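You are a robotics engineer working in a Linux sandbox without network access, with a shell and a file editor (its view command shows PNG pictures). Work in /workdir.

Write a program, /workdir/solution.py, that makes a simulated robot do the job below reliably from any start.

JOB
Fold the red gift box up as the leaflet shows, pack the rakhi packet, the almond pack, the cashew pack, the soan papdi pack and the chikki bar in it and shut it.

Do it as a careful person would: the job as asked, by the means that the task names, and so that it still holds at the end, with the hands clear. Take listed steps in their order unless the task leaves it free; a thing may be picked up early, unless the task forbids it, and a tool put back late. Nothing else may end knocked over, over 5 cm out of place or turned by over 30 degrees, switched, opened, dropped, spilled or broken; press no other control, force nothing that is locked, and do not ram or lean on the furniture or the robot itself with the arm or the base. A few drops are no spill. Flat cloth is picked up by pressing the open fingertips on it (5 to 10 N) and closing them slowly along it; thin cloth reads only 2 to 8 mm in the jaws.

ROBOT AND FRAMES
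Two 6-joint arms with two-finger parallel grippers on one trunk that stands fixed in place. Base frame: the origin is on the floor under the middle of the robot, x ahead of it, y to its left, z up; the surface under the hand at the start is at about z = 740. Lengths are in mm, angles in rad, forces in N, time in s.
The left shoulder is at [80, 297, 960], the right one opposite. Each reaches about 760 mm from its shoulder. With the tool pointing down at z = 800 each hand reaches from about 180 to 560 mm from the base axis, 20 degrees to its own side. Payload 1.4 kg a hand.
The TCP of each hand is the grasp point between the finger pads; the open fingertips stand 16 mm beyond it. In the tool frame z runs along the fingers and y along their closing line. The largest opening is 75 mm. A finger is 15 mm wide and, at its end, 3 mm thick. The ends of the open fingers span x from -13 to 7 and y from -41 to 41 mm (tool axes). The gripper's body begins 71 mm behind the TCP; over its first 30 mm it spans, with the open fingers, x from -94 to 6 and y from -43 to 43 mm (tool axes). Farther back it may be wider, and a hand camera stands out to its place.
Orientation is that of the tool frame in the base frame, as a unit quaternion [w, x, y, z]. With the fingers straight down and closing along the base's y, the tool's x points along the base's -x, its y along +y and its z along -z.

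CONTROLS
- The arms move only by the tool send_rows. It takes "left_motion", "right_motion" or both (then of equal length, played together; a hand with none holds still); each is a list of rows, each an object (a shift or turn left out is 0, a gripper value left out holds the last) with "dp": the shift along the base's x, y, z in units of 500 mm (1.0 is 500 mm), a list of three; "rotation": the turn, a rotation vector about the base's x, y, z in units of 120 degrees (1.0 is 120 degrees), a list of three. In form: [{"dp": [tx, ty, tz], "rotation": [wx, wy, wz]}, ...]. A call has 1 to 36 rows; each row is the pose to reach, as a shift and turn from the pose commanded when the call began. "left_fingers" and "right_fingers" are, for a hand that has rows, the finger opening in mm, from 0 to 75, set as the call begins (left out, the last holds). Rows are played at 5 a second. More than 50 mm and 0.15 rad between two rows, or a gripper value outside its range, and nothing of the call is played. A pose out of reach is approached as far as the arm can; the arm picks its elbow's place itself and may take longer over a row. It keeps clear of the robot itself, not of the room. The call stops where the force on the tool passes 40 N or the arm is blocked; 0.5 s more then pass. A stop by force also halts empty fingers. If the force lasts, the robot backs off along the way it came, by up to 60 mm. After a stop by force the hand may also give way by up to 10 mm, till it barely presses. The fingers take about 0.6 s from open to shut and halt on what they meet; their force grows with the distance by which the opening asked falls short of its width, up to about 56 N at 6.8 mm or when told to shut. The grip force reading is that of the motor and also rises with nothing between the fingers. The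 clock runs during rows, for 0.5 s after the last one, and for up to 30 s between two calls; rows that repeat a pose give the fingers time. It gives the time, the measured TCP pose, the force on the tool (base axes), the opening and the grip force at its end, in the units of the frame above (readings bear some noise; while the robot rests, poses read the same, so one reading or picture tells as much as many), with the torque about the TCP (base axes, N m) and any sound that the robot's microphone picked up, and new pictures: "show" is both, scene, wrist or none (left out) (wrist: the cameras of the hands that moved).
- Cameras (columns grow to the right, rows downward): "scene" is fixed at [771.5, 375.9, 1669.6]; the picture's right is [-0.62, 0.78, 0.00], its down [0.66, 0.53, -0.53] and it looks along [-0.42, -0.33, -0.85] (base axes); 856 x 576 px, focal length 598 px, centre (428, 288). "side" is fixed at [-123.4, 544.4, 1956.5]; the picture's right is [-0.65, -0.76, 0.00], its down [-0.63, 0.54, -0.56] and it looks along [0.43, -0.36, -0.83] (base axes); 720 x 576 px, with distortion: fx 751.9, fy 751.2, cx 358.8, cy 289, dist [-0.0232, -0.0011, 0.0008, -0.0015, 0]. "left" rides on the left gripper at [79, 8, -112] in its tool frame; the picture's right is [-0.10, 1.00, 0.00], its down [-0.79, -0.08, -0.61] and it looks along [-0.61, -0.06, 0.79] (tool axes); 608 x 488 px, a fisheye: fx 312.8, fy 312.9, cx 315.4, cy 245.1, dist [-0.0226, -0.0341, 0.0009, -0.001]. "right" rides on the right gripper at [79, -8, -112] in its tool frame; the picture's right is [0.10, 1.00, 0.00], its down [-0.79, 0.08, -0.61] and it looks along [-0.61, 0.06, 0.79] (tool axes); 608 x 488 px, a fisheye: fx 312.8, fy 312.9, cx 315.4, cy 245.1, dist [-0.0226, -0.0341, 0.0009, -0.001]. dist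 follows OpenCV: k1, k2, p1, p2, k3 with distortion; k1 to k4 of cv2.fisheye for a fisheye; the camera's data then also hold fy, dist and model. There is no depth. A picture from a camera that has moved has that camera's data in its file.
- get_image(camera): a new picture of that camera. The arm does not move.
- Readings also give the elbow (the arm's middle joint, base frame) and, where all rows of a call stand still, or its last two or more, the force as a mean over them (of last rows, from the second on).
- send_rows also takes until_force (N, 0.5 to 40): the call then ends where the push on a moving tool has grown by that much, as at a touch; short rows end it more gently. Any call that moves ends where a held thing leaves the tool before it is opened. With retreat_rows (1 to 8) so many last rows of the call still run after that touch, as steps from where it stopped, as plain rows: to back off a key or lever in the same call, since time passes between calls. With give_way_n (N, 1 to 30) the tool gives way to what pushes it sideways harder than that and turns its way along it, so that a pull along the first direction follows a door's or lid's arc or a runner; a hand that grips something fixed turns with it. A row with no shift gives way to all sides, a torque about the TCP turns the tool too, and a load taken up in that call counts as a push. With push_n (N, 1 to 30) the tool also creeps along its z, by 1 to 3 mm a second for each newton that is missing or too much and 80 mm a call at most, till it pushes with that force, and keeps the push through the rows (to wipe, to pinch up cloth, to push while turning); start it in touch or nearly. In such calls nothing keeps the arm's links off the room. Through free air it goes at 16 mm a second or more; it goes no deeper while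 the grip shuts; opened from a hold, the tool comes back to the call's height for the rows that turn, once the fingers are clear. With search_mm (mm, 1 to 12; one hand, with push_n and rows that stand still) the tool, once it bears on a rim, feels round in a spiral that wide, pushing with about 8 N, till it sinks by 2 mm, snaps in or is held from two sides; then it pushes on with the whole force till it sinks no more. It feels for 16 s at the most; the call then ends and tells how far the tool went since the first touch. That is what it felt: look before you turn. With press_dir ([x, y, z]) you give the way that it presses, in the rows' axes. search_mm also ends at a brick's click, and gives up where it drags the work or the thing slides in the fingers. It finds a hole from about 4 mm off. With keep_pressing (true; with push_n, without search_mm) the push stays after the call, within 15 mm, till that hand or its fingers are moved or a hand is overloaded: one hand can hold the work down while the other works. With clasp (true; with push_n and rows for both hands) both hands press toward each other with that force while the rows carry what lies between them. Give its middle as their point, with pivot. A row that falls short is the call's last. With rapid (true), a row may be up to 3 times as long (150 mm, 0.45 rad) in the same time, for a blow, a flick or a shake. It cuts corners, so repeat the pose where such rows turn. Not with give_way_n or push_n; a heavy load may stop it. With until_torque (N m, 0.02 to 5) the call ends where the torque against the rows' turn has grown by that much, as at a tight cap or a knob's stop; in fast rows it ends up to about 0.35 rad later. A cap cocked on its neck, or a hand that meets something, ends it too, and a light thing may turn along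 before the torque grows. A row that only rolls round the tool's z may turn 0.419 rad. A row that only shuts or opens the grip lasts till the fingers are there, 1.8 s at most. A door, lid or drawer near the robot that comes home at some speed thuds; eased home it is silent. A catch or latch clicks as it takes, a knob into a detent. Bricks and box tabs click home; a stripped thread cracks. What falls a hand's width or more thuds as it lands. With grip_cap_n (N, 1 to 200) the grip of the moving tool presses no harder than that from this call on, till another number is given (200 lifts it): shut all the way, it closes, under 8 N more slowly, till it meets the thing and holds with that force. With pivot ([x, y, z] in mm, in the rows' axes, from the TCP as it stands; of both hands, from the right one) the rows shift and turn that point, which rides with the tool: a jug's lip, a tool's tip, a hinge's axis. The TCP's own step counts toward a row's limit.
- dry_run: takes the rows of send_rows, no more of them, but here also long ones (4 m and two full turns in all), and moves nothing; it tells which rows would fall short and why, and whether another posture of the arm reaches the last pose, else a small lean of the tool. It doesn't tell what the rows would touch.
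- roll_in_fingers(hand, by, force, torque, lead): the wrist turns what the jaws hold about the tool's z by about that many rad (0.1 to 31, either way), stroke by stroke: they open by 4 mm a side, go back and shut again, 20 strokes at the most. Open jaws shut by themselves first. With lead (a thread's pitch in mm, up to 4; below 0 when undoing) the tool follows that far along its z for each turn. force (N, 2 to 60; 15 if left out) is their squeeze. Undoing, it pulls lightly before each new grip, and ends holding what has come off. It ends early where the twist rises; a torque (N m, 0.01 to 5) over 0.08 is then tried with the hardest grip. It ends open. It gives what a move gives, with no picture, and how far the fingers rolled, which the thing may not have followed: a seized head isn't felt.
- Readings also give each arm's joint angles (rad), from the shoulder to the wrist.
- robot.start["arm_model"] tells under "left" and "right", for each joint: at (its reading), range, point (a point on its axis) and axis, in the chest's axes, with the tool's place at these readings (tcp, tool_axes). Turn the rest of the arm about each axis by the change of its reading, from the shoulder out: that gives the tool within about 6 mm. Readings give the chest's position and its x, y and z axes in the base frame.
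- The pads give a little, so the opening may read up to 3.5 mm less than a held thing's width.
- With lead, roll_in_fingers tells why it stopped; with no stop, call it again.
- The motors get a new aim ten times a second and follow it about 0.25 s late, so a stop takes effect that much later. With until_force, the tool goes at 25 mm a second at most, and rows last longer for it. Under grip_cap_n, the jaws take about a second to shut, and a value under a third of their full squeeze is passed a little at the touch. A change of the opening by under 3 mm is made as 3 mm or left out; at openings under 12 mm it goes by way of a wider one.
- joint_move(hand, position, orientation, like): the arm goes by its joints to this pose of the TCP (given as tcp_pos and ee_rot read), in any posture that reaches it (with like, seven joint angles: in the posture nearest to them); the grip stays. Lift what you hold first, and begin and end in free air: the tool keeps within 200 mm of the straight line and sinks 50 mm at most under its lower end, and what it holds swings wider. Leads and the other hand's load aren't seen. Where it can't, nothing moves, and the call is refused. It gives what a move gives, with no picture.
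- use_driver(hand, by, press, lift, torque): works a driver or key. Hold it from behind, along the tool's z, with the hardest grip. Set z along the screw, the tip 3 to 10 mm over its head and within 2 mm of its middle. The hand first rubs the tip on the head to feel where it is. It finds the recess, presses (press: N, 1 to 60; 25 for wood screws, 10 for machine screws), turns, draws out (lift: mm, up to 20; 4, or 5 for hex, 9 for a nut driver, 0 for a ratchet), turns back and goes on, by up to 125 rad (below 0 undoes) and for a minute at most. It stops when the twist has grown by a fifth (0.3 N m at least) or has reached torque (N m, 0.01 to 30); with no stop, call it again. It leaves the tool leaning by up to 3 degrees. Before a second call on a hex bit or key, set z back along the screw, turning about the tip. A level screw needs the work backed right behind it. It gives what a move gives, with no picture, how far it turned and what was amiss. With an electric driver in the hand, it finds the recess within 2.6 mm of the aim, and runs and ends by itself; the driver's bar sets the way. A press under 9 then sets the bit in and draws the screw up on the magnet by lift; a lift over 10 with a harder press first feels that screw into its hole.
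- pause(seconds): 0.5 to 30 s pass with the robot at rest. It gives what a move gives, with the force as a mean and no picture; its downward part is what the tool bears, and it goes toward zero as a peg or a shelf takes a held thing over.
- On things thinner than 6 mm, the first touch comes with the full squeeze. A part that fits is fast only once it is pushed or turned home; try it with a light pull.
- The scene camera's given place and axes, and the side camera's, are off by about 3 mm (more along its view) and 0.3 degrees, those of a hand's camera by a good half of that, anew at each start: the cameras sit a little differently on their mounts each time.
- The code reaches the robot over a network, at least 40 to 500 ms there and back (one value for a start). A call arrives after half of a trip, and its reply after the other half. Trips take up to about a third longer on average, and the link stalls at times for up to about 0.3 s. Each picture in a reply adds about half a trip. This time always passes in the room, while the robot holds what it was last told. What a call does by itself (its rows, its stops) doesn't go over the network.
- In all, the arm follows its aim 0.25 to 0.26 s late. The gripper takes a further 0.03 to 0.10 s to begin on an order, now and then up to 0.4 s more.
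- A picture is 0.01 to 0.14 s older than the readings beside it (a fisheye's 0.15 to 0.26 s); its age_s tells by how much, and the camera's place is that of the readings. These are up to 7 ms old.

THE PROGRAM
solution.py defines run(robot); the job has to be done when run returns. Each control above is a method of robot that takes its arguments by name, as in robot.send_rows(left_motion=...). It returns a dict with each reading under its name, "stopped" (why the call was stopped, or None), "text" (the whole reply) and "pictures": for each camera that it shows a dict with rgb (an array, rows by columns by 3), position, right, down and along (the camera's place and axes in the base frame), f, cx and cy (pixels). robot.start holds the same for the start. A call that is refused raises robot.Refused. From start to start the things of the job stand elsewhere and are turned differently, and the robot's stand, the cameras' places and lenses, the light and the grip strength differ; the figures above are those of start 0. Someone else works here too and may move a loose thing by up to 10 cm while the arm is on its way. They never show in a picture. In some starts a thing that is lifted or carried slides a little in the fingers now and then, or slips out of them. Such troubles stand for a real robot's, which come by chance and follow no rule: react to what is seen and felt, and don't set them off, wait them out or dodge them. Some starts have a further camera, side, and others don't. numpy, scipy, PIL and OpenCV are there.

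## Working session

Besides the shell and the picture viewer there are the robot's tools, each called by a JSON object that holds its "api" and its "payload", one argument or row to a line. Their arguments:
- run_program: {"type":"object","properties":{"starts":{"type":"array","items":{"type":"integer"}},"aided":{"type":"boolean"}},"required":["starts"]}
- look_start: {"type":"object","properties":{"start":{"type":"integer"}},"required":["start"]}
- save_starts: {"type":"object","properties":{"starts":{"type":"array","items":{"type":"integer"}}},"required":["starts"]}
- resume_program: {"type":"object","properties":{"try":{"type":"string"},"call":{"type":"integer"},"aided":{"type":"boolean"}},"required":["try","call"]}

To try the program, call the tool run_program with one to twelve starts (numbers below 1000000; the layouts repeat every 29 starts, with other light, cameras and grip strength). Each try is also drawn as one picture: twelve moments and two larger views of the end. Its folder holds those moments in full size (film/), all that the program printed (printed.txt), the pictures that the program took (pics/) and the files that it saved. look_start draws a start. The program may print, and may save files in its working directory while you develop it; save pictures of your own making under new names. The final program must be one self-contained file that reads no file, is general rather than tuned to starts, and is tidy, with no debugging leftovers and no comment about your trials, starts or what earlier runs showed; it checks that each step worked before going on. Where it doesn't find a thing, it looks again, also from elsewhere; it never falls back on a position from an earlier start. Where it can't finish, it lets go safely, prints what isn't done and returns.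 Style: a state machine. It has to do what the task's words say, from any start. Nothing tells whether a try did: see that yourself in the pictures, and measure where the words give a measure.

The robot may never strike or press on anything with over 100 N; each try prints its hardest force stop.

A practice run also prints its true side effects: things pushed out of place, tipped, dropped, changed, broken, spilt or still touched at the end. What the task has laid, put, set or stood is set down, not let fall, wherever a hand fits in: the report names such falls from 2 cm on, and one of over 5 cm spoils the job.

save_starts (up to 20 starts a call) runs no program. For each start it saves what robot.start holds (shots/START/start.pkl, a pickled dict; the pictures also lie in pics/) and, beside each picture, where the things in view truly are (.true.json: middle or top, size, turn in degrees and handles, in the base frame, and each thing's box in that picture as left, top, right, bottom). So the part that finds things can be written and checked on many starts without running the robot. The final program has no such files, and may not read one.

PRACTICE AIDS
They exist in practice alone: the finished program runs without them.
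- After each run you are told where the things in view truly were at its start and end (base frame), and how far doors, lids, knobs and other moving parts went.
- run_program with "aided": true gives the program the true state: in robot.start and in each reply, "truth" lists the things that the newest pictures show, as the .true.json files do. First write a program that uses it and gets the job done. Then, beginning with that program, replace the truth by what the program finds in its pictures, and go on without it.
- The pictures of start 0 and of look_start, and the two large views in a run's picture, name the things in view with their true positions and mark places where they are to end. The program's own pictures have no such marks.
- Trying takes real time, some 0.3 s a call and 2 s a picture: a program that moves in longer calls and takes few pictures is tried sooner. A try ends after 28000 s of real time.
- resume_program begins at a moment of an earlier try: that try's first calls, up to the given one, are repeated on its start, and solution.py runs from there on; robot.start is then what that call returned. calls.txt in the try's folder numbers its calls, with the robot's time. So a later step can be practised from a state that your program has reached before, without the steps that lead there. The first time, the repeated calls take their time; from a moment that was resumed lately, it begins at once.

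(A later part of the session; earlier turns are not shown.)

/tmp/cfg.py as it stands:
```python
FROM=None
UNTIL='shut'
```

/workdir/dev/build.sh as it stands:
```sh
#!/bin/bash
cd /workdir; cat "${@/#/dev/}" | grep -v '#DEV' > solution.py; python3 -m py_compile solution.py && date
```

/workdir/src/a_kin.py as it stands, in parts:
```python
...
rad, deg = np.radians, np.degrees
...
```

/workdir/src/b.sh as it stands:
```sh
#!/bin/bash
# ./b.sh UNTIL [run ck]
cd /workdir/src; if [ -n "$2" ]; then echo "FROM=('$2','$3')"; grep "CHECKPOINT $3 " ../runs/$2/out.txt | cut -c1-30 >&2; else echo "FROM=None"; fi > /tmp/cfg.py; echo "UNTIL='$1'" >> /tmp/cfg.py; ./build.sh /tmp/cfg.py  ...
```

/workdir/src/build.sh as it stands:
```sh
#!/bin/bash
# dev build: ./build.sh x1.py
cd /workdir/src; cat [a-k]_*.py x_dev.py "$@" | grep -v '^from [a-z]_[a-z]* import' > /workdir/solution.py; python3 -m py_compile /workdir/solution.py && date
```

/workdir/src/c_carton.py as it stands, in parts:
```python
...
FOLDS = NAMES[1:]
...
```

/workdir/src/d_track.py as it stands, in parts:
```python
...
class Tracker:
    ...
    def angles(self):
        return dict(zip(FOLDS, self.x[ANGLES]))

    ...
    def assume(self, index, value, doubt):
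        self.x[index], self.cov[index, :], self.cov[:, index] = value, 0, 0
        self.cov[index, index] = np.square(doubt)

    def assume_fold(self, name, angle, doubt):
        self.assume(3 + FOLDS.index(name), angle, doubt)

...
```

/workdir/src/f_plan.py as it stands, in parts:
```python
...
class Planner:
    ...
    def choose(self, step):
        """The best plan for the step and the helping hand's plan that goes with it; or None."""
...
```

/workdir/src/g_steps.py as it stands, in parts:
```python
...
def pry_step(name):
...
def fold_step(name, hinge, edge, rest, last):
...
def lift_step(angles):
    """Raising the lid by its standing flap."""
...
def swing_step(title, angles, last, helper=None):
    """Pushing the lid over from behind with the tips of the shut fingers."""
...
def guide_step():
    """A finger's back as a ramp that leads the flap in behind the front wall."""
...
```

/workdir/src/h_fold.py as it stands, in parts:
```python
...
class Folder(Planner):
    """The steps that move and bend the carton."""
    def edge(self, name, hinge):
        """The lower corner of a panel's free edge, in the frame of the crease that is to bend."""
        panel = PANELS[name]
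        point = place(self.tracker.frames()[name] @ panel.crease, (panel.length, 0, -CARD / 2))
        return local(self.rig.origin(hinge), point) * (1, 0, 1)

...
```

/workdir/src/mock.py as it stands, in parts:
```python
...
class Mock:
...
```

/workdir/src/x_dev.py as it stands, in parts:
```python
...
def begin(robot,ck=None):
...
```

```bash
cd /workdir/src; cat f_plan.py g_steps.py
```

```text
from e_arms import *  #DEV
# ---------------------------------------------------------------- planning a step


class Way:
    """Key poses of a hand, the first clear of the work; the tool point that works, a cost and further details."""

    def __init__(self, poses, tip, cost=0.0, **details):
        self.poses, self.tip, self.cost = np.array(poses), tip, cost
        self.__dict__.update(details)


class Step:
    """The ways to do a step, in the frame of a crease or (None) of the box.

    touches: what the hand may come near; helper: the other hand's step; force: the push down at the second key pose;
    support: how far from the table's edge that pose must be; swept: boxes that moving card passes through.
    """

    def __init__(self, title, crease, ways, opening, touches=(), helper=None, force=0, support=-np.inf, swept=()):
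        self.title, self.crease, self.ways, self.opening, self.touches = title, crease, ways, opening, touches
        self.helper, self.force, self.support, self.swept = helper, force, support, swept
        self.poses, self.tips, self.costs = (np.array([getattr(w, k) for w in ways]) for k in ("poses", "tip", "cost"))


class Plan:
    """A way, given to an arm."""

    def __init__(self, arm, step, way, score):
        self.arm, self.step, self.opening, self.score = arm, step, step.opening, score
        self.__dict__.update(way.__dict__)

    def at(self, poses):
        return self.arm.rig.origin(self.step.crease) @ np.array(poses)

    def hover(self):
        return self.at(self.poses[0])


def lowest_corner(R, across=0.0):
    """The point of a fingertip that is lowest when the tool has these axes."""
    return np.array([0.5 - 5.5 * np.clip(R[2, 0] / 0.15, -1, 1), across, 16])


def upright_axes(headings, tilts):
    return [about(Z, a) @ DOWN @ about(Y, b) for a in rad(headings) for b in rad(tilts)]


def hold_step(spots, force, swept=()):
    """Pressing the card down at one of the spots (x, y, cost)."""
    ways = []
    for R in upright_axes(np.arange(0, 360, 20), [-30, -15, 12, 28]):
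        tip = lowest_corner(R)
        ways += [Way(frame([(x, y, CARD + 55), (x, y, CARD)], R, tip), tip, cost) for x, y, cost in spots]
    return Step("hold the card down", None, ways, 50, force=force, support=35, swept=swept)


class Planner:
    """Finds which hand can do a step, and how, and brings the hands there."""

    def __init__(self, rig):
        self.rig, self.tracker, self.arms = rig, rig.tracker, rig.arms

    def rank(self, step, arm):
        """The arm's plans that are within its reach and touch nothing else, the best first."""
        origin = self.rig.origin(step.crease)
        poses = origin @ step.poses
        q, margin = self.tracker.joints(arm.hand, poses)
        offset, strain = load_offset(arm.hand, q[:, 1], -Z * step.force, step.tips)
        margin = np.minimum(margin.min(1), np.minimum(q[:, 1] + offset - LOW, HIGH - q[:, 1] - offset).min(1))
        inland = place(poses[:, 1], step.tips)[:, 0] - self.rig.table_edge
        i = np.flatnonzero((margin > 0.02) & (strain < 1.2) & (inland > step.support))
        swept = [(origin @ T, half) for T, half in step.swept]
        room = arm.room(poses[i], step.opening, step.touches, not step.touches, swept).min(1)
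        score = 4 * np.minimum(margin[i], 0.25) + np.minimum(room, 14) / 14 - step.costs[i] - strain[i]
        score -= 0.08 * norm(q[i, 0] - arm.aim)
        return [Plan(arm, step, step.ways[i[k]], score[k]) for k in np.argsort(-score) if room[k] > 2]

    def choose(self, step):
        """The best plan for the step and the helping hand's plan that goes with it; or None."""
        pairs = []
        for arm in self.arms:
            plans = self.rank(step, arm)[:12]
            if not step.helper:
                pairs += [(plan.score, plan, None) for plan in plans[:1]]
                continue
            helps = self.rank(step.helper, arm.other) if plans else []
            scores = np.array([help.score for help in helps])
            poses = self.rig.origin(step.helper.crease) @ np.array([help.poses for help in helps] or [np.eye(4)])
            found = 0
            for plan in plans if helps else ():
                gap = arm.other.gap_to(poses, step.helper.opening, arm.balls(plan.at(plan.poses), step.opening)).min(1)
                score = plan.score + scores + np.minimum(gap, 40) / 20 - 99 * (gap < 10)
                if gap.max() >= 10:
                    pairs.append((score.max(), plan, helps[score.argmax()]))
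                    helps[score.argmax()].gap = gap[score.argmax()]  #DEV
                    found += 1
                if found == 3:
                    break
        return max(pairs, key=lambda pair: pair[0])[1:] if pairs else None

    def take_up(self, step):
        """Brings the hands over their work, and one that holds the card down onto it; returns their plans."""
        pair = self.choose(step)
        if pair is None:
            raise OutOfReach(step)
        plan, helper = pair
        arm, other = plan.arm, plan.arm.other
        note(step.title, "", plan, helper)  #DEV
        if not helper:
            if arm.gap_to(plan.at(plan.poses), plan.opening, other.balls()).min() < 20:
                other.park()
            arm.travel(plan.hover(), plan.opening)
            return pair
        first, second = helper, plan
        if other.gap_to(helper.hover(), 75, arm.balls()) < arm.gap_to(plan.hover(), 75, other.balls()):
            first, second = plan, helper
        first.arm.travel(first.hover(), first.opening)
        nodes = second.arm.route(second.hover(), 75)
        if nodes is None:
            first.arm.park()
            second.arm.travel(second.hover(), second.opening)
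            second, nodes = first, first.arm.route(first.hover(), 75)
        if nodes is None:
            raise Trouble("the arms are in each other's way")
        second.arm.follow(nodes, rest=0, fingers=second.opening)
        if helper.step.force:
            self.press(helper)
        return pair

    def press(self, plan):
        down, force = plan.at(plan.poses[1]), plan.step.force
        if not plan.arm.glide([shifted(down, Z * 12), down, down], [NO_FORCE, NO_FORCE, -Z * force], plan.tip, 15, rest=0):
            raise Trouble("the pressing hand was stopped")
        if plan.arm.force[2] < force / 2 - 3:
            raise Trouble("the pressing hand does not bear on the card")

    def let_go(self, plan, **how):
        arm = plan.arm
        arm.glide([arm.goal, shifted(arm.goal, Z * 10), shifted(arm.goal, Z * 60)], tip=plan.tip, **{"rest": 0, **how})


class OutOfReach(Trouble):
    def __init__(self, step):
        super().__init__("the hands cannot get there to " + step.title)
        self.step = step


from f_plan import *  #DEV
# ---------------------------------------------------------------- ways to work the card
# A crease's frame has x toward the panel's free edge as it lies flat, y along the crease and z up.

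ALONG = {"side": (-58, 0, 58), "wing": (-22, 22), "flap": (-50, 0, 50), "inner": (-18, 18)}
TILTS = rad([-24, -12, 0, 12, 24])
LID = family("back")


def stance(lean, side, tilt=0.0):
    """Tool axes that close across a crease, leaning out over it and tilted along it."""
    z = np.array([-np.sin(lean), 0, -np.cos(lean)])
    y = side * np.array([-np.cos(lean), 0, np.sin(lean)])
    return np.c_[np.cross(y, z), y, z] @ about(Y, tilt)


def radial(a):
    return np.stack([np.cos(a), 0 * a, np.sin(a)], -1)


def some(rows, count):
    return rows[np.linspace(0, len(rows) - 1, count).round().astype(int)]


def holding(hinge):
    """The other hand's step while that crease is bent."""
    if hinge == "front":
        return hold_step([(x, y, 0) for x in (-35, 0, 35) for y in (25, 50)], 20)
    if hinge == "flap":
        return hold_step([(x, y, 0) for x in (-35, 0, 35) for y in (115, 165, 185)], 24)
    s = np.sign(PANELS[hinge].crease[0, 3])
    rows = (-62, 0, 62) if "side" in hinge else (165, 215, 270)
    return hold_step([(-s * x, y, abs(x - 20) / 100) for x in (-25, 5, 35) for y in rows], 24)


def drag_step(move):
    """Sliding the carton under two fingertips; move is its new pose in its present frame."""
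    ways, path = [], blend(np.eye(4), move, np.linspace(0, 1, 4), np.zeros(3))
    for R, x, y in product(upright_axes(np.arange(0, 360, 30), [-20, -8, 8, 20]), (-45, 0, 45), (-20, 30, 115)):
        tip = lowest_corner(R)
        poses = path @ frame((x, y, CARD), R, tip)
        ways.append(Way([shifted(poses[0], Z * 55), *poses, shifted(poses[-1], Z * 55)], tip,
                        np.hypot(x, y - 50) / 100, spot=place(poses[-1], tip)))
    return Step("slide the carton", None, ways, 75, force=11, support=30)


def pry_step(name):
    length = PANELS[name].length
    level = np.arcsin(CARD / (length + 10))
    keys = [((6, 0, 45), level), ((6, 0, 0), level), ((-18, 0, 42), -0.7)]
    ways = []
    for side, tilt, along in product((1, -1), TILTS, ALONG[name.rstrip("+-")]):
        outer = lowest_corner(stance(0, side, tilt), -side * (length + 19) / 2)
        edge = np.array([length, along, -CARD / 2])
        poses = [frame(edge + by, stance(lean, side, tilt), outer) for by, lean in keys]
        ways.append(Way(poses, outer, abs(along) / 300 + 4 * abs(tilt), side=side, tilt=tilt, level=level))
    return Step("pry up the " + name, name, ways, length + 19, family(name), force=20, support=-4)


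def sweep(edge, hinge, rest, last, lean):
    """The fingertip's way and push that carry an edge round a crease, from where it rests up to the angle last."""
    first, radius = np.arctan2(edge[2], edge[0]), norm(edge)
    a = np.linspace(first, first + last - rest, int((last - rest) * radius / (5 if radius < 80 else 10)) + 2)
    depth = np.minimum(max(edge[2] + CARD / 2, 4) + 8 * (a - first), 12.5 if radius < 80 else 16)
    points = radius * radial(a) - depth[:, None] * radial(np.maximum(a, np.pi / 2 - lean))
    turning = crease_moment(hinge, a - first + rest, rest) / norm(points)
    grip = np.clip(2 - (a + lean - rad(10)) / rad(35), 0, 1) * (4 if radius < 80 else 2.5)
    return points, turning[:, None] * radial(a + np.pi / 2) - grip[:, None] * radial(a)


def fold_step(name, hinge, edge, rest, last):
    ways = []
    for lean in rad([10, 1]):
        points = sweep(edge, hinge, rest, last, lean)[0]
        points = np.vstack([points[0] + (8, 0, 50), points[0] + X * 12, some(points, 6)])
        for side, tilt, along in product((1, -1), rad([-30, -15, 0, 15, 30]), ALONG[name.rstrip("+-")]):
            R = stance(lean, side, tilt)
            tip = lowest_corner(R, -side * 37.5)
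            ways.append(Way(frame(points + Y * along, R, tip), tip, abs(along) / 200 + abs(tilt) / 2 + (lean < 0.1),
                            R=R, along=along, lean=lean))
    return Step("fold the " + hinge, hinge, ways, 75, family(hinge), holding(hinge))


def ear_sweep(name, angle):
    """The fingertip's way and push round an ear's crease, in the box's frame."""
    s, e = np.sign(PANELS[name].crease[:2, 3])
    a = np.arange(angle - rad(16), rad(166), rad(10))
    points = np.array([s * 103, e * 83.3, 11]) + 44 * np.c_[-s * np.sin(a), e * np.cos(a), 0 * a]
    return points, np.c_[-s * np.cos(a), -e * np.sin(a), 0 * a] * np.clip(0.3 + (a - angle) / 2.5, 0, 1.4)[:, None]


def ear_step(name, angle):
    s, e = np.sign(PANELS[name].crease[:2, 3])
    points = ear_sweep(name, angle)[0]
    keys = np.vstack([points[0] + Z * 62, some(points, 6), points[max(len(points) - 10, 0)] + Z * 62])
    tip, ways = np.array([6, -s * e * 37.5, 16]), []
    for heading, tilt, lean in product(rad([-40, -20, 0, 20, 40]), rad([0, 14, 28]), rad([10, 1])):
        R = about(Z, (s < 0) * np.pi + heading) @ stance(lean, s * e, tilt)
        ways.append(Way(frame(keys, R, tip), tip, abs(heading) + abs(tilt - 0.2) + (lean < 0.1), R=R))
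    spots = [(x, y, 0) for x in (-40, 0, 40) for y in ((40, 115, 170) if e < 0 else (-40, -110))]
    return Step("fold the ear " + name, None, ways, 75, [name] + family(PANELS[name].parent), hold_step(spots, 16))


def pinch_step(name, angle, alongs, height):
    """Closing the fingers on a standing panel, so that it stands at that angle."""
    ways = []
    for side, tilt, along in product((1, -1), TILTS, alongs):
        R = stance(np.pi / 2 - angle, side, tilt)
        tip, point = lowest_corner(R), height * radial(np.array(angle)) + Y * along
        ways.append(Way(frame([point + Z * (68 - height), point], R, tip), tip, abs(tilt) + abs(along) / 200))
    return Step("pinch the " + name, name, ways, 56, [name])


def tuck_sweep(edge):
    """The way and push of the finger's back that take the front strip up and over, in the front crease's frame."""
    a, b = np.linspace(min(np.arctan2(edge[2], edge[0]), 1.5), np.pi / 2, 8), rad(np.linspace(100, 175, 9))
    radius = min(norm(edge), 110)
    over = Z * WALL + np.linspace(radius - 18 - WALL, 42, 9)[:, None] * radial(b)
    return (np.vstack([radius * radial(a) - 18 * Z, over]),
            np.vstack([1.5 * radial(a + np.pi / 2), np.linspace(2, 3.5, 9)[:, None] * radial(b + np.pi / 2)]))


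def tuck_step(edge):
    points, ways = tuck_sweep(edge)[0], []
    keys = np.vstack([points[0] + (18, 0, 45), points[0] + X * 18, some(points, 5), (-12, 0, 22)])
    for side, tilt in product((1, -1), TILTS):
        R = stance(rad(14), side, tilt)
        tip = lowest_corner(R, side * 25)
        ways.append(Way(frame(keys, R, tip), tip, abs(tilt), R=R, side=side, tilt=tilt))
    holder = hold_step([(x, y, 0) for x in (-20, 0, 20) for y in (45, 58)], 18)
    return Step("tuck in the front", "front", ways, 46, family("front") + ["fore+", "fore-"], holder)


def lid_states(angles, totals):
    """The carton's frames as the lid is pushed up through those angles to the table; both its creases give."""
    states, now = [], angles["back"] + angles["lid"]
    for total in totals:
        back = min(angles["back"] + 0.62 * (total - now), rad(89))
        states.append(panel_frames(np.eye(4), {**angles, "back": back, "lid": total - back}))
    return states


def hold_under_lid(states):
    swept = [box for frames in states for box in panel_boxes(frames, LID)]
    return hold_step([(x, y, 0) for x in (-30, 0, 30) for y in (-15, -40)], 14, swept)


def lift_step(angles):
    """Raising the lid by its standing flap."""
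    states = lid_states(angles, np.linspace(angles["back"] + angles["lid"], rad(62), 7))
    creases = np.array([frames["lid"] @ PANELS["flap"].crease for frames in states])
    pinch = pinch_step("flap", angles["flap"], (-40, 0, 40), 17)
    ways = [Way([creases[0] @ way.poses[0], *(creases @ way.poses[1])], way.tip, way.cost) for way in pinch.ways]
    return Step("lift the lid", None, ways, 40, LID, hold_under_lid(states))


def swing_step(title, angles, last, helper=None):
    """Pushing the lid over from behind with the tips of the shut fingers."""
    now, ways = angles["back"] + angles["lid"], []
    totals = np.linspace(now, last, int((last - now) / rad(8)) + 2)
    states = lid_states(angles, totals)
    lids = np.array([frames["lid"] @ PANELS["back"].crease for frames in states])
    turn = PANELS["back"].crease[:3, :3]
    for lean, side, tilt, along in product(rad([40, 28]), (1, -1), TILTS, (-30, 0, 30)):
        R = turn @ stance(lean, side, tilt)
        tip = lowest_corner(R, side * 3)
        rim = np.maximum(totals, np.pi / 2 - lean + rad(10))
        depth = 24 + 22 * np.clip((totals - rad(110)) / rad(50), 0, 1)
        points = place(lids, (216, along, -CARD / 2)) - depth[:, None] * radial(rim) @ turn.T
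        points[:, 2] = np.maximum(points[:, 2], 6)
        clear = points[0] + Y * 22
        ways.append(Way(frame([clear - 45 * R[:, 2], clear, *points], R, tip), tip,
                        abs(tilt) + abs(along) / 100 + (lean < 0.6) * (now < 0.8),
                        pushes=np.clip((totals - now) / 1.3, 0, 1.3)[:, None] * radial(totals + np.pi / 2) @ turn.T))
    return Step(title, None, ways, 0, LID, helper or hold_under_lid(states))


def guide_step():
    """A finger's back as a ramp that leads the flap in behind the front wall."""
    ways = []
    for side, tilt, along in product((1, -1), TILTS, (-30, 0, 30)):
        R = stance(rad(30), side, tilt)
        tip = lowest_corner(R, side * 23)
        ways.append(Way(frame([(25, along, 95), (-14, along, 60), (25, along, 75)], R, tip), tip, abs(tilt) + abs(along) / 100))
    return Step("guide the flap", "front", ways, 40, family("front") + ["fore+", "fore-"])
```

```bash
cd /workdir/src; cat h_fold.py x1.py x_dev.py mock.py dv.py
```

```text
from g_steps import *  #DEV
# ---------------------------------------------------------------- working the card


class Folder(Planner):
    """The steps that move and bend the carton."""

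    def edge(self, name, hinge):
        """The lower corner of a panel's free edge, in the frame of the crease that is to bend."""
        panel = PANELS[name]
        point = place(self.tracker.frames()[name] @ panel.crease, (panel.length, 0, -CARD / 2))
        return local(self.rig.origin(hinge), point) * (1, 0, 1)

    def drag(self, target):
        """Slides the carton toward a pose under two pressing fingertips."""
        start = self.tracker.box
        step = drag_step(np.linalg.inv(start) @ target)
        step.ways = [way for way in step.ways if place(start, way.spot)[0] > self.rig.table_edge + 25]
        plan = self.take_up(Step(step.title, None, step.ways, 75, force=step.force, support=step.support))[0]
        arm = plan.arm
        self.press(plan)
        grasp = np.linalg.inv(start) @ arm.pose
        poses = plan.at(plan.poses[1:-1])
        way = place(poses[-1], plan.tip) - place(poses[0], plan.tip)
        push = unit(way) * min(4, norm(way) / 4) - Z * step.force
        arm.glide(poses, push, plan.tip, step=14, turn=0.06, rest=0)
        note("dragged", "floor", arm)  #DEV
        arm.glide(poses[-1], -Z * step.force, plan.tip, rest=0)
        moved = arm.pose @ np.linalg.inv(grasp)
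        self.tracker.assume([0, 1, 2], [*moved[:2, 3], np.arctan2(moved[1, 0], moved[0, 0])],
                            np.array([4, 4, 0.03]) * (1 + norm(way) / 100))
        log("predicted", self.tracker.x[:2], deg(self.tracker.x[2]))  #DEV
        self.let_go(plan, rest=1, look=True)

    def pry(self, name):
        """Lifts the edge of a flat panel: one finger holds its parent down, the other nips the edge; the hand leans in."""
        plan = self.take_up(pry_step(name))[0]
        arm, outer, length = plan.arm, plan.tip, PANELS[name].length
        middle, inner = outer * (1, 0, 1), outer * (1, -(length + 5) / plan.opening, 1)
        arm.approach(plan.at(shifted(plan.poses[1], Z * 12)), middle)
        arm.glide(plan.at([plan.poses[1]] * 2), [NO_FORCE, -Z * 9], middle, step=6, rest=0)
        note("land", name, arm, outer)  #DEV
        arm.stay(2, fingers=length + 7)
        pivot = np.append(local(self.rig.origin(name), place(arm.pose, inner))[:2], CARD / 2)

        def leaning(leans):
            return plan.at([frame(pivot, stance(plan.level - lean, plan.side, plan.tilt), inner) for lean in leans])

        arm.glide(leaning([0]), -Z * 24, inner * (1, 0.7, 1), rest=0)
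        arm.stay(2, fingers=length - 4, cap=13)
        note("nip", name, arm, outer * (1, arm.opening / plan.opening, 1))  #DEV
        reached = 0.0
        for leans in rad(np.linspace(2.5, 38, 21)).reshape(3, -1):
            if arm.squeeze < 2.5 or arm.opening < length - 2 or not arm.glide(leaning(leans), -Z * 24, inner, rest=0):
                break
            reached = leans[-1] * (1.15 if arm.squeeze > 2.5 else 0.85)
            note(f"lean {deg(reached):.0f}", name, arm, inner)  #DEV
        arm.glide(arm.goal, tip=inner, rest=0, fingers=arm.opening + 6)
        self.tracker.loosen(4)
        for panel, share in (("top", 0.45), ("inner", 0.55)) if name == "inner" else ((name, 1),):
            self.tracker.assume_fold(panel, max(self.tracker.angles[panel], rest_angle(reached * share)), rad(4))
        arm.glide([shifted(arm.goal, Z * 25), plan.at(shifted(plan.poses[0], -X * 15))], look=True)

    def fold(self, name, hinge, last):
        """Hooks a fingerpad under a lifted edge and carries it round, while the other hand holds the carton."""
        plan, holder = self.take_up(fold_step(name, hinge, self.edge(name, hinge), self.tracker.angles[hinge], last))
        arm = plan.arm

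        def poses(points):
            return plan.at(frame(points + Y * plan.along, plan.R, plan.tip))

        arm.approach(plan.at(shifted(plan.poses[1], Z * 14)), plan.tip)
        points, forces = sweep(self.edge(name, hinge), hinge, self.tracker.angles[hinge], last, plan.lean)
        forces = forces @ self.rig.origin(hinge)[:3, :3].T
        on_table = -Z * 2.5 * (points[0, 2] < 2)
        arm.glide(poses(points[0] + [X * 12, X * 4, 0 * X]), [on_table, on_table, forces[0] + on_table], plan.tip,
                  step=6, rest=0)
        note("hook", hinge, arm, plan.tip)  #DEV
        for part in np.array_split(np.arange(len(points)), 2):  #DEV
            arm.glide(poses(points[part]), forces[part], plan.tip, rest=0); note("sweep", hinge, arm, plan.tip)  #DEV
        #FIN arm.glide(poses(points), forces, plan.tip, rest=0)
        if last > rad(150):
            arm.glide(poses(points[-1] - Z * 3), forces[-1] - Z * (0 if "side" in name else 5), plan.tip, rest=0)
            note("more", hinge, arm, plan.tip)  #DEV
        rest = max(rest_angle(last) + rad(5), self.tracker.angles[hinge])
        turned = np.unwrap(np.arctan2(points[:, 2], points[:, 0]))
        back = np.flatnonzero(turned > turned[-1] - (last - rest) - rad(14))[::-2]
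        away = points[back[-1]] * 1.1 + X * 5
        easing = np.minimum(np.linspace(0.8, 0, len(back)), 4 / norm(forces[back]))[:, None] * forces[back]
        arm.glide(poses(np.vstack([points[back], away, away + Z * 35])), [*easing, NO_FORCE, NO_FORCE], plan.tip, rest=0)
        self.tracker.loosen(1)
        self.tracker.assume_fold(hinge, rest, rad(6))
        if "side" in name:
            for ear in family(name)[1:]:
                self.tracker.assume_fold(ear, -rad(33), rad(10))
        self.let_go(holder)
        arm.rise(20, look=True)

    def fold_ear(self, name):
        """Sweeps a finger round an ear's crease, low down so that the side keeps its angle, till the ear stays in."""
        plan, holder = self.take_up(ear_step(name, self.tracker.angles[name]))
        arm = plan.arm

        def poses(points):
            return plan.at(frame(points, plan.R, plan.tip))

        arm.approach(plan.hover(), plan.tip)
        points, forces = ear_sweep(name, self.tracker.angles[name])
        forces = forces @ self.tracker.box[:3, :3].T
        for part in np.array_split(np.arange(len(points)), 2):  #DEV
            arm.glide(poses(points[part]), forces[part], plan.tip, step=12, rest=0); note("sweep", name, arm, None)  #DEV
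        #FIN arm.glide(poses(points), forces, plan.tip, step=12, rest=0)
        back = points[:-12:-2]
        arm.glide(poses(np.vstack([back, back[-1] + Z * 65])), tip=plan.tip, rest=0)
        side = PANELS[name].parent
        self.tracker.loosen(1)
        self.tracker.assume_fold(name, rad(87), rad(6))
        self.tracker.assume_fold(side, self.tracker.angles[side] - rad(4), rad(5))
        self.let_go(holder)
        arm.stay(look=True)

    def straighten(self, name, angle):
        """Pinches a standing panel, which leaves it parallel to the fingers."""
        plan = self.take_up(pinch_step(name, angle, (-22, 0, 22), 12))[0]
        arm = plan.arm
        arm.glide(plan.at(plan.poses[1]), tip=plan.tip, step=15, rest=0)
        arm.stay(4, fingers=0, cap=12)
        note("pinch", name, arm, plan.tip)  #DEV
        arm.stay(1, fingers=30)
        self.tracker.loosen(3)
        self.tracker.assume_fold(name, angle - rad(2), rad(4))
        arm.rise(75, look=True)

    def tuck(self):
        """Pushes the raised front strip up, over and down, and closes the fingers on the double wall."""
        plan, holder = self.take_up(tuck_step(self.edge("inner", "front")))
        arm = plan.arm
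        arm.approach(plan.at(plan.poses[1]), plan.tip)
        points, forces = tuck_sweep(self.edge("inner", "front"))
        forces = forces @ self.rig.origin("front")[:3, :3].T
        for part in np.array_split(np.arange(len(points)), 3):  #DEV
            arm.glide(plan.at(frame(points[part], plan.R, plan.tip)), forces[part], plan.tip, step=10, rest=0); note("sweep", "front", arm, plan.tip)  #DEV
        #FIN arm.glide(plan.at(frame(points, plan.R, plan.tip)), forces, plan.tip, step=10, rest=0)
        for down in rad([15, 30, 45, 60, 75, 90]):
            opening = 9.6 + 36 * np.cos(down)
            R = stance(rad(14) * max(1 - down / 0.8, 0), plan.side, plan.tilt)
            tip = lowest_corner(R, plan.side * opening / 2)
            point = (CARD / 2 - opening, 0, WALL - 34 * np.sin(down))
            arm.glide(plan.at(frame(point, R, tip)), -Z * 5 * np.cos(down), tip, step=5, rest=0,
                      fingers=opening if down < 1.5 else 0, cap=25)
            note("down", "front", arm, tip)  #DEV
        arm.stay(3)
        note("shut", "front", arm, tip)  #DEV
        arm.stay(2, fingers=30)
        note("open", "front", arm, tip)  #DEV
        arm.rise(105)
        self.tracker.loosen(1.5, rad(3))
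        for name in ("front", "top", "inner", "fore+", "fore-", "side+", "side-"):
            self.tracker.assume_fold(name, np.pi / 2, rad(4))
        self.let_go(holder)
        arm.stay(look=True)

    def lid_rests(self, back, lid):
        self.tracker.loosen(1.5, rad(2))
        for name, angle in (("back", back), ("lid", lid)):
            self.tracker.assume_fold(name, rest_angle(angle) + rad(3), rad(6))

    def lift_lid(self):
        """Takes the lid by its standing flap and bends it up, so that a finger finds room under it."""
        plan, holder = self.take_up(lift_step(self.tracker.angles))
        arm = plan.arm
        arm.approach(plan.hover(), plan.tip)
        arm.glide(plan.at(plan.poses[1]), tip=plan.tip, step=15, rest=0)
        arm.stay(4, fingers=0, cap=20)
        note("pinch", "back", arm, plan.tip)  #DEV
        arm.glide(plan.at(plan.poses[2:]), Z * 0.8, plan.tip, step=15, turn=0.08, rest=0)
        note("lifted", "back", arm, plan.tip)  #DEV
        arm.glide(plan.at(plan.poses[:3:-1]), tip=plan.tip, step=20, rest=0)
        arm.stay(2, fingers=40)
        self.lid_rests(rad(38), rad(24))
        arm.glide(arm.goal @ frame(-Z * 60), look=True)
        self.let_go(holder)

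    def raise_lid(self, last):
        """Pushes the lid up from behind, which folds the back wall up."""
        plan, holder = self.take_up(swing_step("fold the back wall up", self.tracker.angles, last))
        arm = plan.arm
        arm.glide(plan.at(plan.poses[1]), tip=plan.tip, rest=0)
        for part in np.array_split(np.arange(len(plan.pushes)), 3):  #DEV
            arm.glide(plan.at(plan.poses[2:][part]), plan.pushes[part] @ self.tracker.box[:3, :3].T, plan.tip, step=16, rest=0); note("swing", "back", arm, plan.tip)  #DEV
        #FIN arm.glide(plan.at(plan.poses[2:]), plan.pushes @ self.tracker.box[:3, :3].T, plan.tip, step=16, rest=0)
        back = plan.poses[:1:-1][:int((last - rad(50)) / rad(8)) + 1]
        arm.glide(plan.at([*back, back[-1] @ frame(-Z * 50)]), tip=plan.tip, rest=0)
        self.lid_rests(0.62 * last, 0.38 * last)
        self.let_go(holder)
        arm.stay(look=True)

    def shut(self):
        """Swings the lid down while a finger of the other hand leads its flap in, and presses it home."""
        plan, guide = self.take_up(swing_step("shut the lid", self.tracker.angles, rad(180), guide_step()))
        arm, turn = plan.arm, self.tracker.box[:3, :3].T
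        guide.arm.approach(guide.at(guide.poses[1]), guide.tip)
        arm.glide(plan.at(plan.poses[1]), tip=plan.tip, rest=0)
        poses, pushes = plan.at(plan.poses[2:]), plan.pushes @ turn
        for part in np.array_split(np.arange(len(poses) - 1), 6):  #DEV
            arm.glide(poses[part], pushes[part], plan.tip, step=12, rest=0); note("swing", "back", arm, plan.tip)  #DEV
        #FIN arm.glide(poses[:-1], pushes[:-1], plan.tip, step=12, rest=0)
        arm.glide(poses[-2], -Z * 3, plan.tip, rest=0)
        note("in", "back", arm, plan.tip)  #DEV
        guide.arm.glide(guide.at([guide.poses[2], guide.poses[0]]), tip=guide.tip, rest=0)
        arm.glide([poses[-1]] * 2, [-Z * 4, -Z * 12], plan.tip, step=6, rest=2)
        note("home", "back", arm, plan.tip)  #DEV
        for name in LID:
            self.tracker.assume_fold(name, np.pi / 2, rad(4))
        self.tracker.loosen(4)
        self.let_go(plan, rest=1, look=True)
        note("free", "back", arm, plan.tip)  #DEV


def steps(rig,f):
    t=rig.tracker
    def lifted(name,hinge=None):
        for i in range(2):
            if f.edge(name,hinge or name)[2]>4.5: return
            f.pry(name)
    def home():
        for i in range(3):
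            target=frame([400,20,TABLE],about(Z,np.pi)); d,a=apart(t.box,target)
            if d<10 and a<rad(2.5): break
            f.drag(target); rig.snap('scene')
    def panel(n,last):
        lifted(n); need(rig,n,6); f.fold(n,n,rad(last)); rig.snap('scene'); need(rig,n,60)
    def ear(n): f.fold_ear(n); need(rig,n,60)
    def front(): f.fold('inner','front',rad(80)); rig.snap('scene'); need(rig,'front',20)
    def tuck(): f.tuck(); rig.snap('scene'); need(rig,'inner',70)
    def lift(): f.lift_lid(); rig.snap('scene'); need(rig,'back',8)
    def rais(): f.raise_lid(rad(125)); rig.snap('scene'); need(rig,'back',25)
    def shut(): f.shut(); rig.snap('scene','side')
    return [('home',home),('pried',lambda:lifted('inner','front'))]+[(n,lambda n=n:panel(n,163)) for n in('side-','side+')]+[(n,lambda n=n:ear(n)) for n in('fore-','aft-','fore+','aft+')]+[('up'+n,lambda n=n:f.straighten(n,rad(91))) for n in('side-','side+')]+[('front',front),('tuck',tuck)]+[(n,lambda n=n:panel(n,171)) for n in('wing-','wing+','flap')]+[('lift',lift),('raise',rais),('shut',shut)]
def run(robot):
    rig=begin(robot,FROM and f'/workdir/runs/{FROM[0]}/ck_{FROM[1]}.pkl'); f=Folder(rig); rig.table_edge=235
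    S=steps(rig,f); names=[n for n,_ in S]
    try:
        for n,s in S[names.index(FROM[1])+1 if FROM else 0:names.index(UNTIL)+1]: s(); checkpoint(rig,n)
    except Trouble as e: log('TROUBLE',e); print(e)
import pickle,time
np.set_printoptions(precision=1,suppress=True,linewidth=220,legacy='1.25')
AID=True; RIG=None; N=[0]
TN={'front':'front wall','top':'wall top','inner':'inner wall','back':'back wall','lid':'lid','flap':'lid flap'}
for s_,w_ in(('+','right'),('-','left')): TN.update({'side'+s_:w_+' side','fore'+s_:w_+' front ear','aft'+s_:w_+' back ear','wing'+s_:w_+' lid wing'})
def log(*a): print(N[0],*a,file=open('out.txt','a'))
def truth(r): return {x['name'].replace('red gift box ',''):x for x in (r['truth']['things'] if isinstance(r['truth'],dict) else r['truth'])} if 'truth' in r else {}
def tang(r): t=truth(r); return {k:t[v]['now'] for k,v in TN.items() if v in t and 'now' in t[v]}
def astr(A): return ' '.join(f'{k}={v:.0f}' for k,v in A.items() if abs(v)>1.5)
def record(rig,order,r):
    N[0]+=1
    d={k:v for k,v in rig.reply.items() if k not in('pictures','arm_model')}
    d['pictures']={c:{**p,'rgb':cv2.imencode('.png',p['rgb'])[1]} for c,p in (r.get('pictures') or {}).items()}
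    d['n']=N[0]; d['tag']=''; d['kw']={k:v for k,v in order.items() if 'motion' not in k}
    if d['pictures']: d['state']=(rig.tracker.x.copy(),rig.tracker.cov.copy(),dict(rig.tracker.seen_at)); d['packs']={k:(p.pose,p.size) for k,p in rig.packs.items()}
    with open('log.pkl','ab') as f: pickle.dump(d,f)
    for l in r.get('text','').split('\n'):
        if any(w in l.lower() for w in('click','thud','sound','crack','left the','slid')): log('HEARD',l[:150])
def seen(rig,view):
    A=tang(rig.reply); t=rig.tracker; b=truth(rig.reply).get('red gift box')
    bad=' '.join(f'{k}={deg(t.angles[k]):.0f}/{v:.0f}' for k,v in A.items() if abs(deg(t.angles[k])-v)>2.5)
    log('see',view.name,round(rig.share[view.name],2),len(view.fit[0]) if hasattr(view,'fit') else 0,b and (t.x[:2]-b['centre'][:2]),b and round(deg(wrap(t.x[2]-rad(b['yaw']))),1),bad)
    if AID:
        for k,v in A.items():
            if abs(deg(t.angles[k])-v)>2.5: t.assume_fold(k,rad(v),rad(1))
def note(tag,name,a,b=None):
    r=RIG.reply
    if isinstance(a,Plan):
        f=lambda p:f"{p.arm.hand} score {p.score:.2f} at {local(RIG.tracker.box,p.at(p.poses[1])[:3,3]).round()} z {p.at(p.poses[1])[:3,2].round(2).tolist()} x {p.at(p.poses[1])[:3,0].round(1).tolist()}"
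        log(f"t={r['time_s']:.0f}",tag.upper(),name,f(a),'' if b is None else f'| {f(b)} gap {b.gap:.0f}')
    else:
        H=RIG.origin(name) if b is not None else RIG.tracker.box; b=TIP if b is None else b
        bx=truth(r).get('red gift box',{})
        log(' ',tag,local(H,place(a.pose,b)),'aim',local(H,place(a.goal,b)),'w',a.opening,'g',a.squeeze,'F',(H[:3,:3].T@a.force).round(),astr({k:v for k,v in tang(r).items() if k in family(name)+lineage(name) or name=='front' and k[:4] in('side','fore')}),bx.get('centre','')[:2],bx.get('yaw'))
class Pack_:
    def __init__(s,t): s.size=np.array(t['size']); s.pose=frame(t['centre'],about(Z,rad(t['yaw'])))
def checkpoint(rig,name):
    t=rig.tracker; log('CHECKPOINT',name,astr({k:deg(v) for k,v in t.angles.items()}),'| truth',astr(tang(rig.reply)))
    pickle.dump((t.x,t.cov,t.seen_at,N[0],[(a.sent,a.aim,a.wish,a.push,a.tip,a.lag,a.trim) for a in rig.arms]),open(f'ck_{name}.pkl','wb'))
def need(rig,name,lo,hi=400):
    v=tang(rig.reply).get(name,deg(rig.tracker.angles[name]))
    if not lo<=v<=hi: raise Trouble(f'dev guard {name}={v}')
def begin(robot,ck=None):
    global RIG
    RIG=rig=Rig(robot); T=truth(robot.start); t=rig.tracker
    rig.packs={k:Pack_(v) for k,v in T.items() if 'size' in v and 'centre' in v and k!='red gift box'}
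    if ck:
        t.x,t.cov,t.seen_at,N[0],A=pickle.load(open(ck,'rb'))
        for a,s in zip(rig.arms,A): a.sent,a.aim,a.wish,a.push,a.tip,a.lag,a.trim=s
    else:
        b=T['red gift box']; rig.table_edge=b['centre'][0]-150; t.assume([0,1,2],[*b['centre'][:2],rad(b['yaw'])],[2,2,.01])
        for c in('scene','side','left','right'):
            if c in robot.start['pictures']: rig.see(rig.view(c,robot.start['pictures'][c]))
    return rig
# kinematic dry run of solution.py: python3 mock.py start
import sys,os,pickle,numpy as np,time,importlib.util
from scipy.spatial.transform import Rotation as Rot
sp=importlib.util.spec_from_file_location('sol','/workdir/solution.py'); S=importlib.util.module_from_spec(sp); sp.loader.exec_module(S)
import json,glob
class Mock:
    class Refused(Exception): pass
    def __init__(s,n):
        s.start=pickle.load(open(f'/workdir/shots/{n}/start.pkl','rb')); s.start['truth']=json.load(open(glob.glob(f'/workdir/shots/{n}/pics/*scene*.true.json')[0]))['things']
        s.r={k:v for k,v in s.start.items() if k!='pictures'}; s.T={h:S.read_pose(h,s.r) for h in S.HANDS}; s.r['truth']=[t for t in s.r['truth'] if 'now' not in t]
    def get_image(s,camera): return {'text':''}
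    def send_rows(s,**k):
        for h in S.HANDS:
            if h+'_motion' not in k: continue
            rows=k[h+'_motion']; assert 1<=len(rows)<=36; T0=P=s.T[h]
            for r in rows:
                T=S.frame(T0[:3,3]+np.array(r['dp'])*500,S.spin(np.array(r['rotation'])*S.rad(120))@T0[:3,:3]); d,a=S.apart(P,T); assert d<=50 and a<=.15,(d,a); P=T
            s.T[h]=T; arm=S.RIG.arms[S.HANDS.index(h)]; T=S.chain(h,arm.aim)[0]
            s.r[h+'_tcp_pos']=T[:3,3].tolist(); s.r[h+'_ee_rot']=np.roll(Rot.from_matrix(T[:3,:3]).as_quat(),1).tolist(); s.r[h+'_contact_force']=list(-arm.push)
            if h+'_fingers' in k: s.r[h+'_gripper_width']=k[h+'_fingers']+(9 if k.get('grip_cap_n',200)<100 else 0); s.r[h+'_finger_force']=9
            s.r['time_s']+=len(rows)*.2+.7
        return {**s.r,'stopped':None,'text':''}
if __name__=='__main__':
    os.makedirs('/tmp/m',exist_ok=True); os.chdir('/tmp/m'); os.system('rm -f *'); t=time.time(); S.run(Mock(int(sys.argv[1]))); print('cpu',time.time()-t)
# offline helpers
import sys,glob,pickle,time; sys.path.insert(0,'/workdir/src')
from d_track import *
from PIL import Image
np.set_printoptions(precision=1,suppress=True,linewidth=220)
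def rundir(n):
    if '_' in str(n): a,b=n.split('_'); return f'/workdir/runs/{int(a):03d}_start{b}'
    return sorted(glob.glob(f'/workdir/runs/{int(n):03d}_*'))[0] if n is not None else sorted(glob.glob('/workdir/runs/*'))[-1]
def load(n=None):
    L=[]
    with open(rundir(n)+'/log.pkl','rb') as f:
        while True:
            try: L.append(pickle.load(f))
            except EOFError: return L
def pic(d,c):
    p=dict(d['pictures'][c])
    if p['rgb'].ndim<3: p['rgb']=cv2.imdecode(p['rgb'],1)
    return p
def sheet(ims,cols=3,scale=1,path='/tmp/a.png',gain=1):
    h=max(i.shape[0] for i in ims); w=max(i.shape[1] for i in ims)
    ims=[np.pad(i,((0,h-i.shape[0]),(0,w-i.shape[1]),(0,0))) for i in ims]; ims+=[ims[0]*0]*(-len(ims)%cols)
    g=np.vstack([np.hstack(ims[i:i+cols]) for i in range(0,len(ims),cols)])
    g=np.clip(g*float(gain),0,255).astype('u1')
    Image.fromarray(cv2.resize(g,None,fx=scale,fy=scale,interpolation=cv2.INTER_AREA)).save(path)
def label(im,t): im=np.ascontiguousarray(im); cv2.putText(im,str(t),(5,22),0,.7,(255,255,0),2); return im
TN={'front':'front wall','top':'wall top','inner':'inner wall','back':'back wall','lid':'lid','flap':'lid flap'}
for s,w in(('+','right'),('-','left')): TN.update({'side'+s:w+' side','fore'+s:w+' front ear','aft'+s:w+' back ear','wing'+s:w+' lid wing'})
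def truth(r): return {x['name'].replace('red gift box ',''):x for x in (r['truth']['things'] if isinstance(r['truth'],dict) else r['truth'])}
def tang(r): t=truth(r); return {k:t[v]['now'] for k,v in TN.items() if v in t and 'now' in t[v]}
def overlay(view,tr=None,scale=1):
    im=cv2.resize(view.rgb,None,fx=scale,fy=scale,interpolation=cv2.INTER_CUBIC)
    if hasattr(view,'fit'):
        panel,px,n,off,found=view.fit
        for p,m,o,f in zip(px,n,off,found): cv2.circle(im,tuple(np.round((p*scale-.5)*16).astype(int)),20,(0,255,0) if f and abs(o)<1.5 else (255,255,0) if f else (0,120,255),-1,cv2.LINE_AA,4)
    return im
```

```bash
cd /workdir/src; ./b.sh shut; python3 mock.py 12; grep -v -e '   settle' -e '^[0-9]*   ' /tmp/m/out.txt | cut -c1-250 | tail -50
```

```text
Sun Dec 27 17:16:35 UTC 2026
the hands cannot get there to fold the wing+
cpu 6.18334698677063
0 see scene 0.99 321 [-0.4 -0.1] 0.4 
0 see side 0.99 325 [-0.  0.] 0.5 
0 see left 0.97 279 [-0.2 -0. ] 0.5 
0 see right 0.97 206 [-0.3 -0.1] 0.5 
0 t=0 SLIDE THE CARTON  left score 1.39 at [-2. 33. 19.] z [0.09, -0.11, -0.99] x [-0.6, 0.8, -0.1] 
4 predicted [400.  20.] 179.99999726541637
6 CHECKPOINT home  | truth 
6 t=10 PRY UP THE INNER  left score 1.50 at [  17. -170.   17.] z [-0.0, -0.05, -1.0] x [-1.0, 0.0, 0.0] 
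17 CHECKPOINT pried top=4 inner=7 | truth 
17 t=31 PRY UP THE SIDE-  left score -0.13 at [-125.  -58.   18.] z [-0.04, 0.0, -1.0] x [-0.0, -1.0, 0.0] 
28 t=52 FOLD THE SIDE-  left score 1.14 at [-128.  -62.   27.] z [-0.15, -0.5, -0.85] x [0.1, -0.9, 0.5] | right score 1.13 at [36. 61. 19.] z [-0.2, 0.07, -0.98] x [-0.9, 0.3, 0.2] gap 54
40 CHECKPOINT side- top=4 inner=7 side-=93 fore-=-33 aft-=-33 | truth 
40 t=79 PRY UP THE SIDE+  left score 0.81 at [125. -57.  18.] z [0.04, -0.0, -1.0] x [0.0, 1.0, 0.0] 
52 t=105 FOLD THE SIDE+  left score 1.37 at [128. -61.  28.] z [0.15, -0.5, -0.85] x [0.1, 0.9, -0.5] | right score 0.85 at [-7. 65. 19.] z [-0.23, 0.41, -0.88] x [-0.4, 0.8, 0.5] gap 40
64 CHECKPOINT side+ top=4 inner=7 side+=93 fore+=-33 aft+=-33 side-=93 fore-=-33 aft-=-33 | truth 
64 t=131 FOLD THE EAR FORE-  left score 1.19 at [-102. -122.   31.] z [-0.17, -0.24, -0.96] x [0.0, -1.0, 0.2] | right score 1.64 at [ 41. 169.  19.] z [-0.2, 0.07, -0.98] x [-0.9, 0.3, 0.2] gap 160
73 CHECKPOINT fore- top=4 inner=7 side+=93 fore+=-33 aft+=-33 side-=89 fore-=87 aft-=-33 | truth 
73 t=155 FOLD THE EAR AFT-  right score 0.82 at [-101.  125.   29.] z [-0.15, 0.47, -0.87] x [0.1, 0.9, 0.5] | left score 1.58 at [  39. -111.   20.] z [0.13, 0.22, -0.97] x [-0.5, -0.8, -0.3] gap 55
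82 CHECKPOINT aft- top=4 inner=7 side+=93 fore+=-33 aft+=-33 side-=85 fore-=87 aft-=87 | truth 
82 t=175 FOLD THE EAR FORE+  left score 1.54 at [ 100. -109.   31.] z [0.08, -0.28, -0.96] x [-0.4, -0.9, 0.2] | right score 1.61 at [ 41. 169.  19.] z [-0.16, 0.13, -0.98] x [-0.7, 0.6, 0.2] gap 84
91 CHECKPOINT fore+ top=4 inner=7 side+=89 fore+=87 aft+=-33 side-=85 fore-=87 aft-=87 | truth 
91 t=196 FOLD THE EAR AFT+  right score 1.32 at [100. 109.  31.] z [0.08, 0.28, -0.96] x [-0.4, 0.9, 0.2] | left score 1.50 at [   0. -108.   19.] z [-0.04, -0.2, -0.98] x [-0.2, -1.0, 0.2] gap 41
100 CHECKPOINT aft+ top=4 inner=7 side+=85 fore+=87 aft+=87 side-=85 fore-=87 aft-=87 | truth 
100 t=215 PINCH THE SIDE-  left score 1.35 at [-101.   -1.   30.] z [0.02, -0.41, -0.91] x [0.0, 0.9, -0.4] 
105 CHECKPOINT upside- top=4 inner=7 side+=85 fore+=87 aft+=87 side-=89 fore-=87 aft-=87 | truth 
105 t=226 PINCH THE SIDE+  left score 1.92 at [101.   0.  29.] z [-0.02, 0.0, -1.0] x [0.0, 1.0, 0.0] 
111 CHECKPOINT upside+ top=4 inner=7 side+=89 fore+=87 aft+=87 side-=89 fore-=87 aft-=87 | truth 
111 t=237 FOLD THE FRONT  left score 1.82 at [ -18. -174.   22.] z [-0.0, -0.17, -0.98] x [-1.0, 0.0, 0.0] | right score 1.02 at [36. 52. 20.] z [0.25, 0.43, -0.87] x [-0.4, -0.7, -0.5] gap 17
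122 CHECKPOINT front front=44 top=4 inner=7 side+=89 fore+=87 aft+=87 side-=89 fore-=87 aft-=87 | truth 
122 t=259 TUCK IN THE FRONT  left score 1.97 at [  -0. -204.   76.] z [-0.0, -0.24, -0.97] x [-1.0, 0.0, 0.0] | right score 1.31 at [-2. 59. 20.] z [0.24, -0.09, -0.97] x [-0.9, 0.3, -0.3] gap 51
141 CHECKPOINT tuck front=90 top=90 inner=90 side+=90 fore+=90 aft+=87 side-=90 fore-=90 aft-=87 | truth 
141 t=288 PRY UP THE WING-  right score 1.04 at [-117.  259.   18.] z [-0.05, 0.0, -1.0] x [0.0, 1.0, 0.0] 
152 t=310 FOLD THE WING-  right score 1.36 at [-116.  261.   25.] z [-0.15, 0.5, -0.85] x [-0.1, -0.9, -0.5] | left score -0.57 at [ 36. 166.  19.] z [-0.1, -0.18, -0.98] x [-0.5, -0.8, 0.2] gap 27
164 CHECKPOINT wing- front=90 top=90 inner=90 side+=90 fore+=90 aft+=87 side-=90 fore-=90 aft-=87 wing-=97 | truth 
164 t=338 PRY UP THE WING+  right score 1.65 at [117. 258.  18.] z [0.05, 0.0, -1.0] x [-0.0, -1.0, -0.0] 
176 TROUBLE the hands cannot get there to fold the wing+
```

```bash
cd /workdir/src; cat > t5.py <<'E'
import sys,pickle,time
from mock import *
from sol_names import *
E
cat > t5.py <<'E'
from mock import *
import os
globals().update({k:v for k,v in vars(S).items() if not k.startswith('__')})
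os.chdir('/tmp/m')
rig=S.begin(Mock(12)); f=Folder(rig); t=rig.tracker; rig.packs={}; rig.table_edge=235
def state(**a):
    for n in FOLDS: t.assume_fold(n,rad(a.get(n,0)),0.01)
base={n:90 for n in('front','top','inner','side+','side-','fore+','fore-','aft+','aft-')}
def mk(n):
    return lambda: fold_step(n,n,f.edge(n,n),t.angles[n],rad(171))
W={'wing-':97,'wing+':97}; WF={**W,'flap':97}
tests=[('pryw-',{},lambda:pry_step('wing-')),('wing-',{'wing-':12},mk('wing-')),('pryw+',{'wing-':97},lambda:pry_step('wing+')),('wing+',{'wing-':97,'wing+':12},mk('wing+')),('pryfl',W,lambda:pry_step('flap')),('flap',{**W,'flap':12},mk('flap')),
('lift',WF,lambda:lift_step(t.angles)),('raise',{**WF,'back':18,'lid':10},lambda:swing_step('',t.angles,rad(125))),('shut',{**WF,'back':41,'lid':24},lambda:swing_step('',t.angles,rad(180),guide_step()))]
print('        ',*[f'{n:>11s}' for n,_,_ in tests])
for x in (380,410):
  for y in (20,80,140,200,260):
    row=[]
    for n,a,m in tests:
        t.assume([0,1,2],[x,y,np.pi],[1,1,.01]); state(**{**base,**a}); p=f.choose(m())
        row.append('-' if p is None else f"{p[0].arm.hand[0]}{p[0].score:.1f}"+(f"/{p[1].score:.1f}" if p[1] else ''))
    print(x,f'{y:4d}',*[f'{r:>11s}' for r in row],flush=True)
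E
time python3 t5.py
```

```text
               pryw-       wing-       pryw+       wing+       pryfl        flap        lift       raise        shut
380   20        r1.1   r1.5/-0.7        r1.7    r1.3/0.1        r1.6    r1.9/0.6           -           -    r1.9/1.9
380   80        r1.1    r1.7/0.9        r1.7    r1.3/0.8        r1.6    r1.9/0.9           -           -    r1.9/1.9
380  140        r0.9    r1.3/1.0        r1.5    r0.7/0.9        r1.5    r1.9/1.0           -           -    r1.9/1.9
380  200       r-0.3    r0.6/1.1        r0.8    r1.2/0.9        r1.1    r1.9/0.8           -           -    r1.7/1.9
380  260       l-0.5    r0.6/1.2        l0.6    r1.2/1.0        l1.0    r1.9/0.9           -           -    r0.8/1.9
410   20        r1.0   r1.2/-0.7        r1.5           -        r1.5    r1.9/0.9           -           -    r1.9/1.9
410   80        r0.9    r1.3/0.5        r1.4    r1.3/0.5        r1.5    r1.9/0.9           -           -    r1.9/1.9
410  140        r0.4    r1.3/0.9        r1.0    r0.9/0.8        r1.5    r1.9/1.0           -           -    r1.9/1.9
410  200       r-0.9    r0.7/1.1        r0.3    r1.5/0.9        r0.8    r1.9/1.0           -           -    r1.7/1.9
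410  260       l-0.9    l0.7/0.0        l0.3    r1.5/1.0        l0.6    r1.9/0.9           -           -    r0.8/1.9
real	0m25.505s
user	0m20.865s
sys	0m5.099s
```

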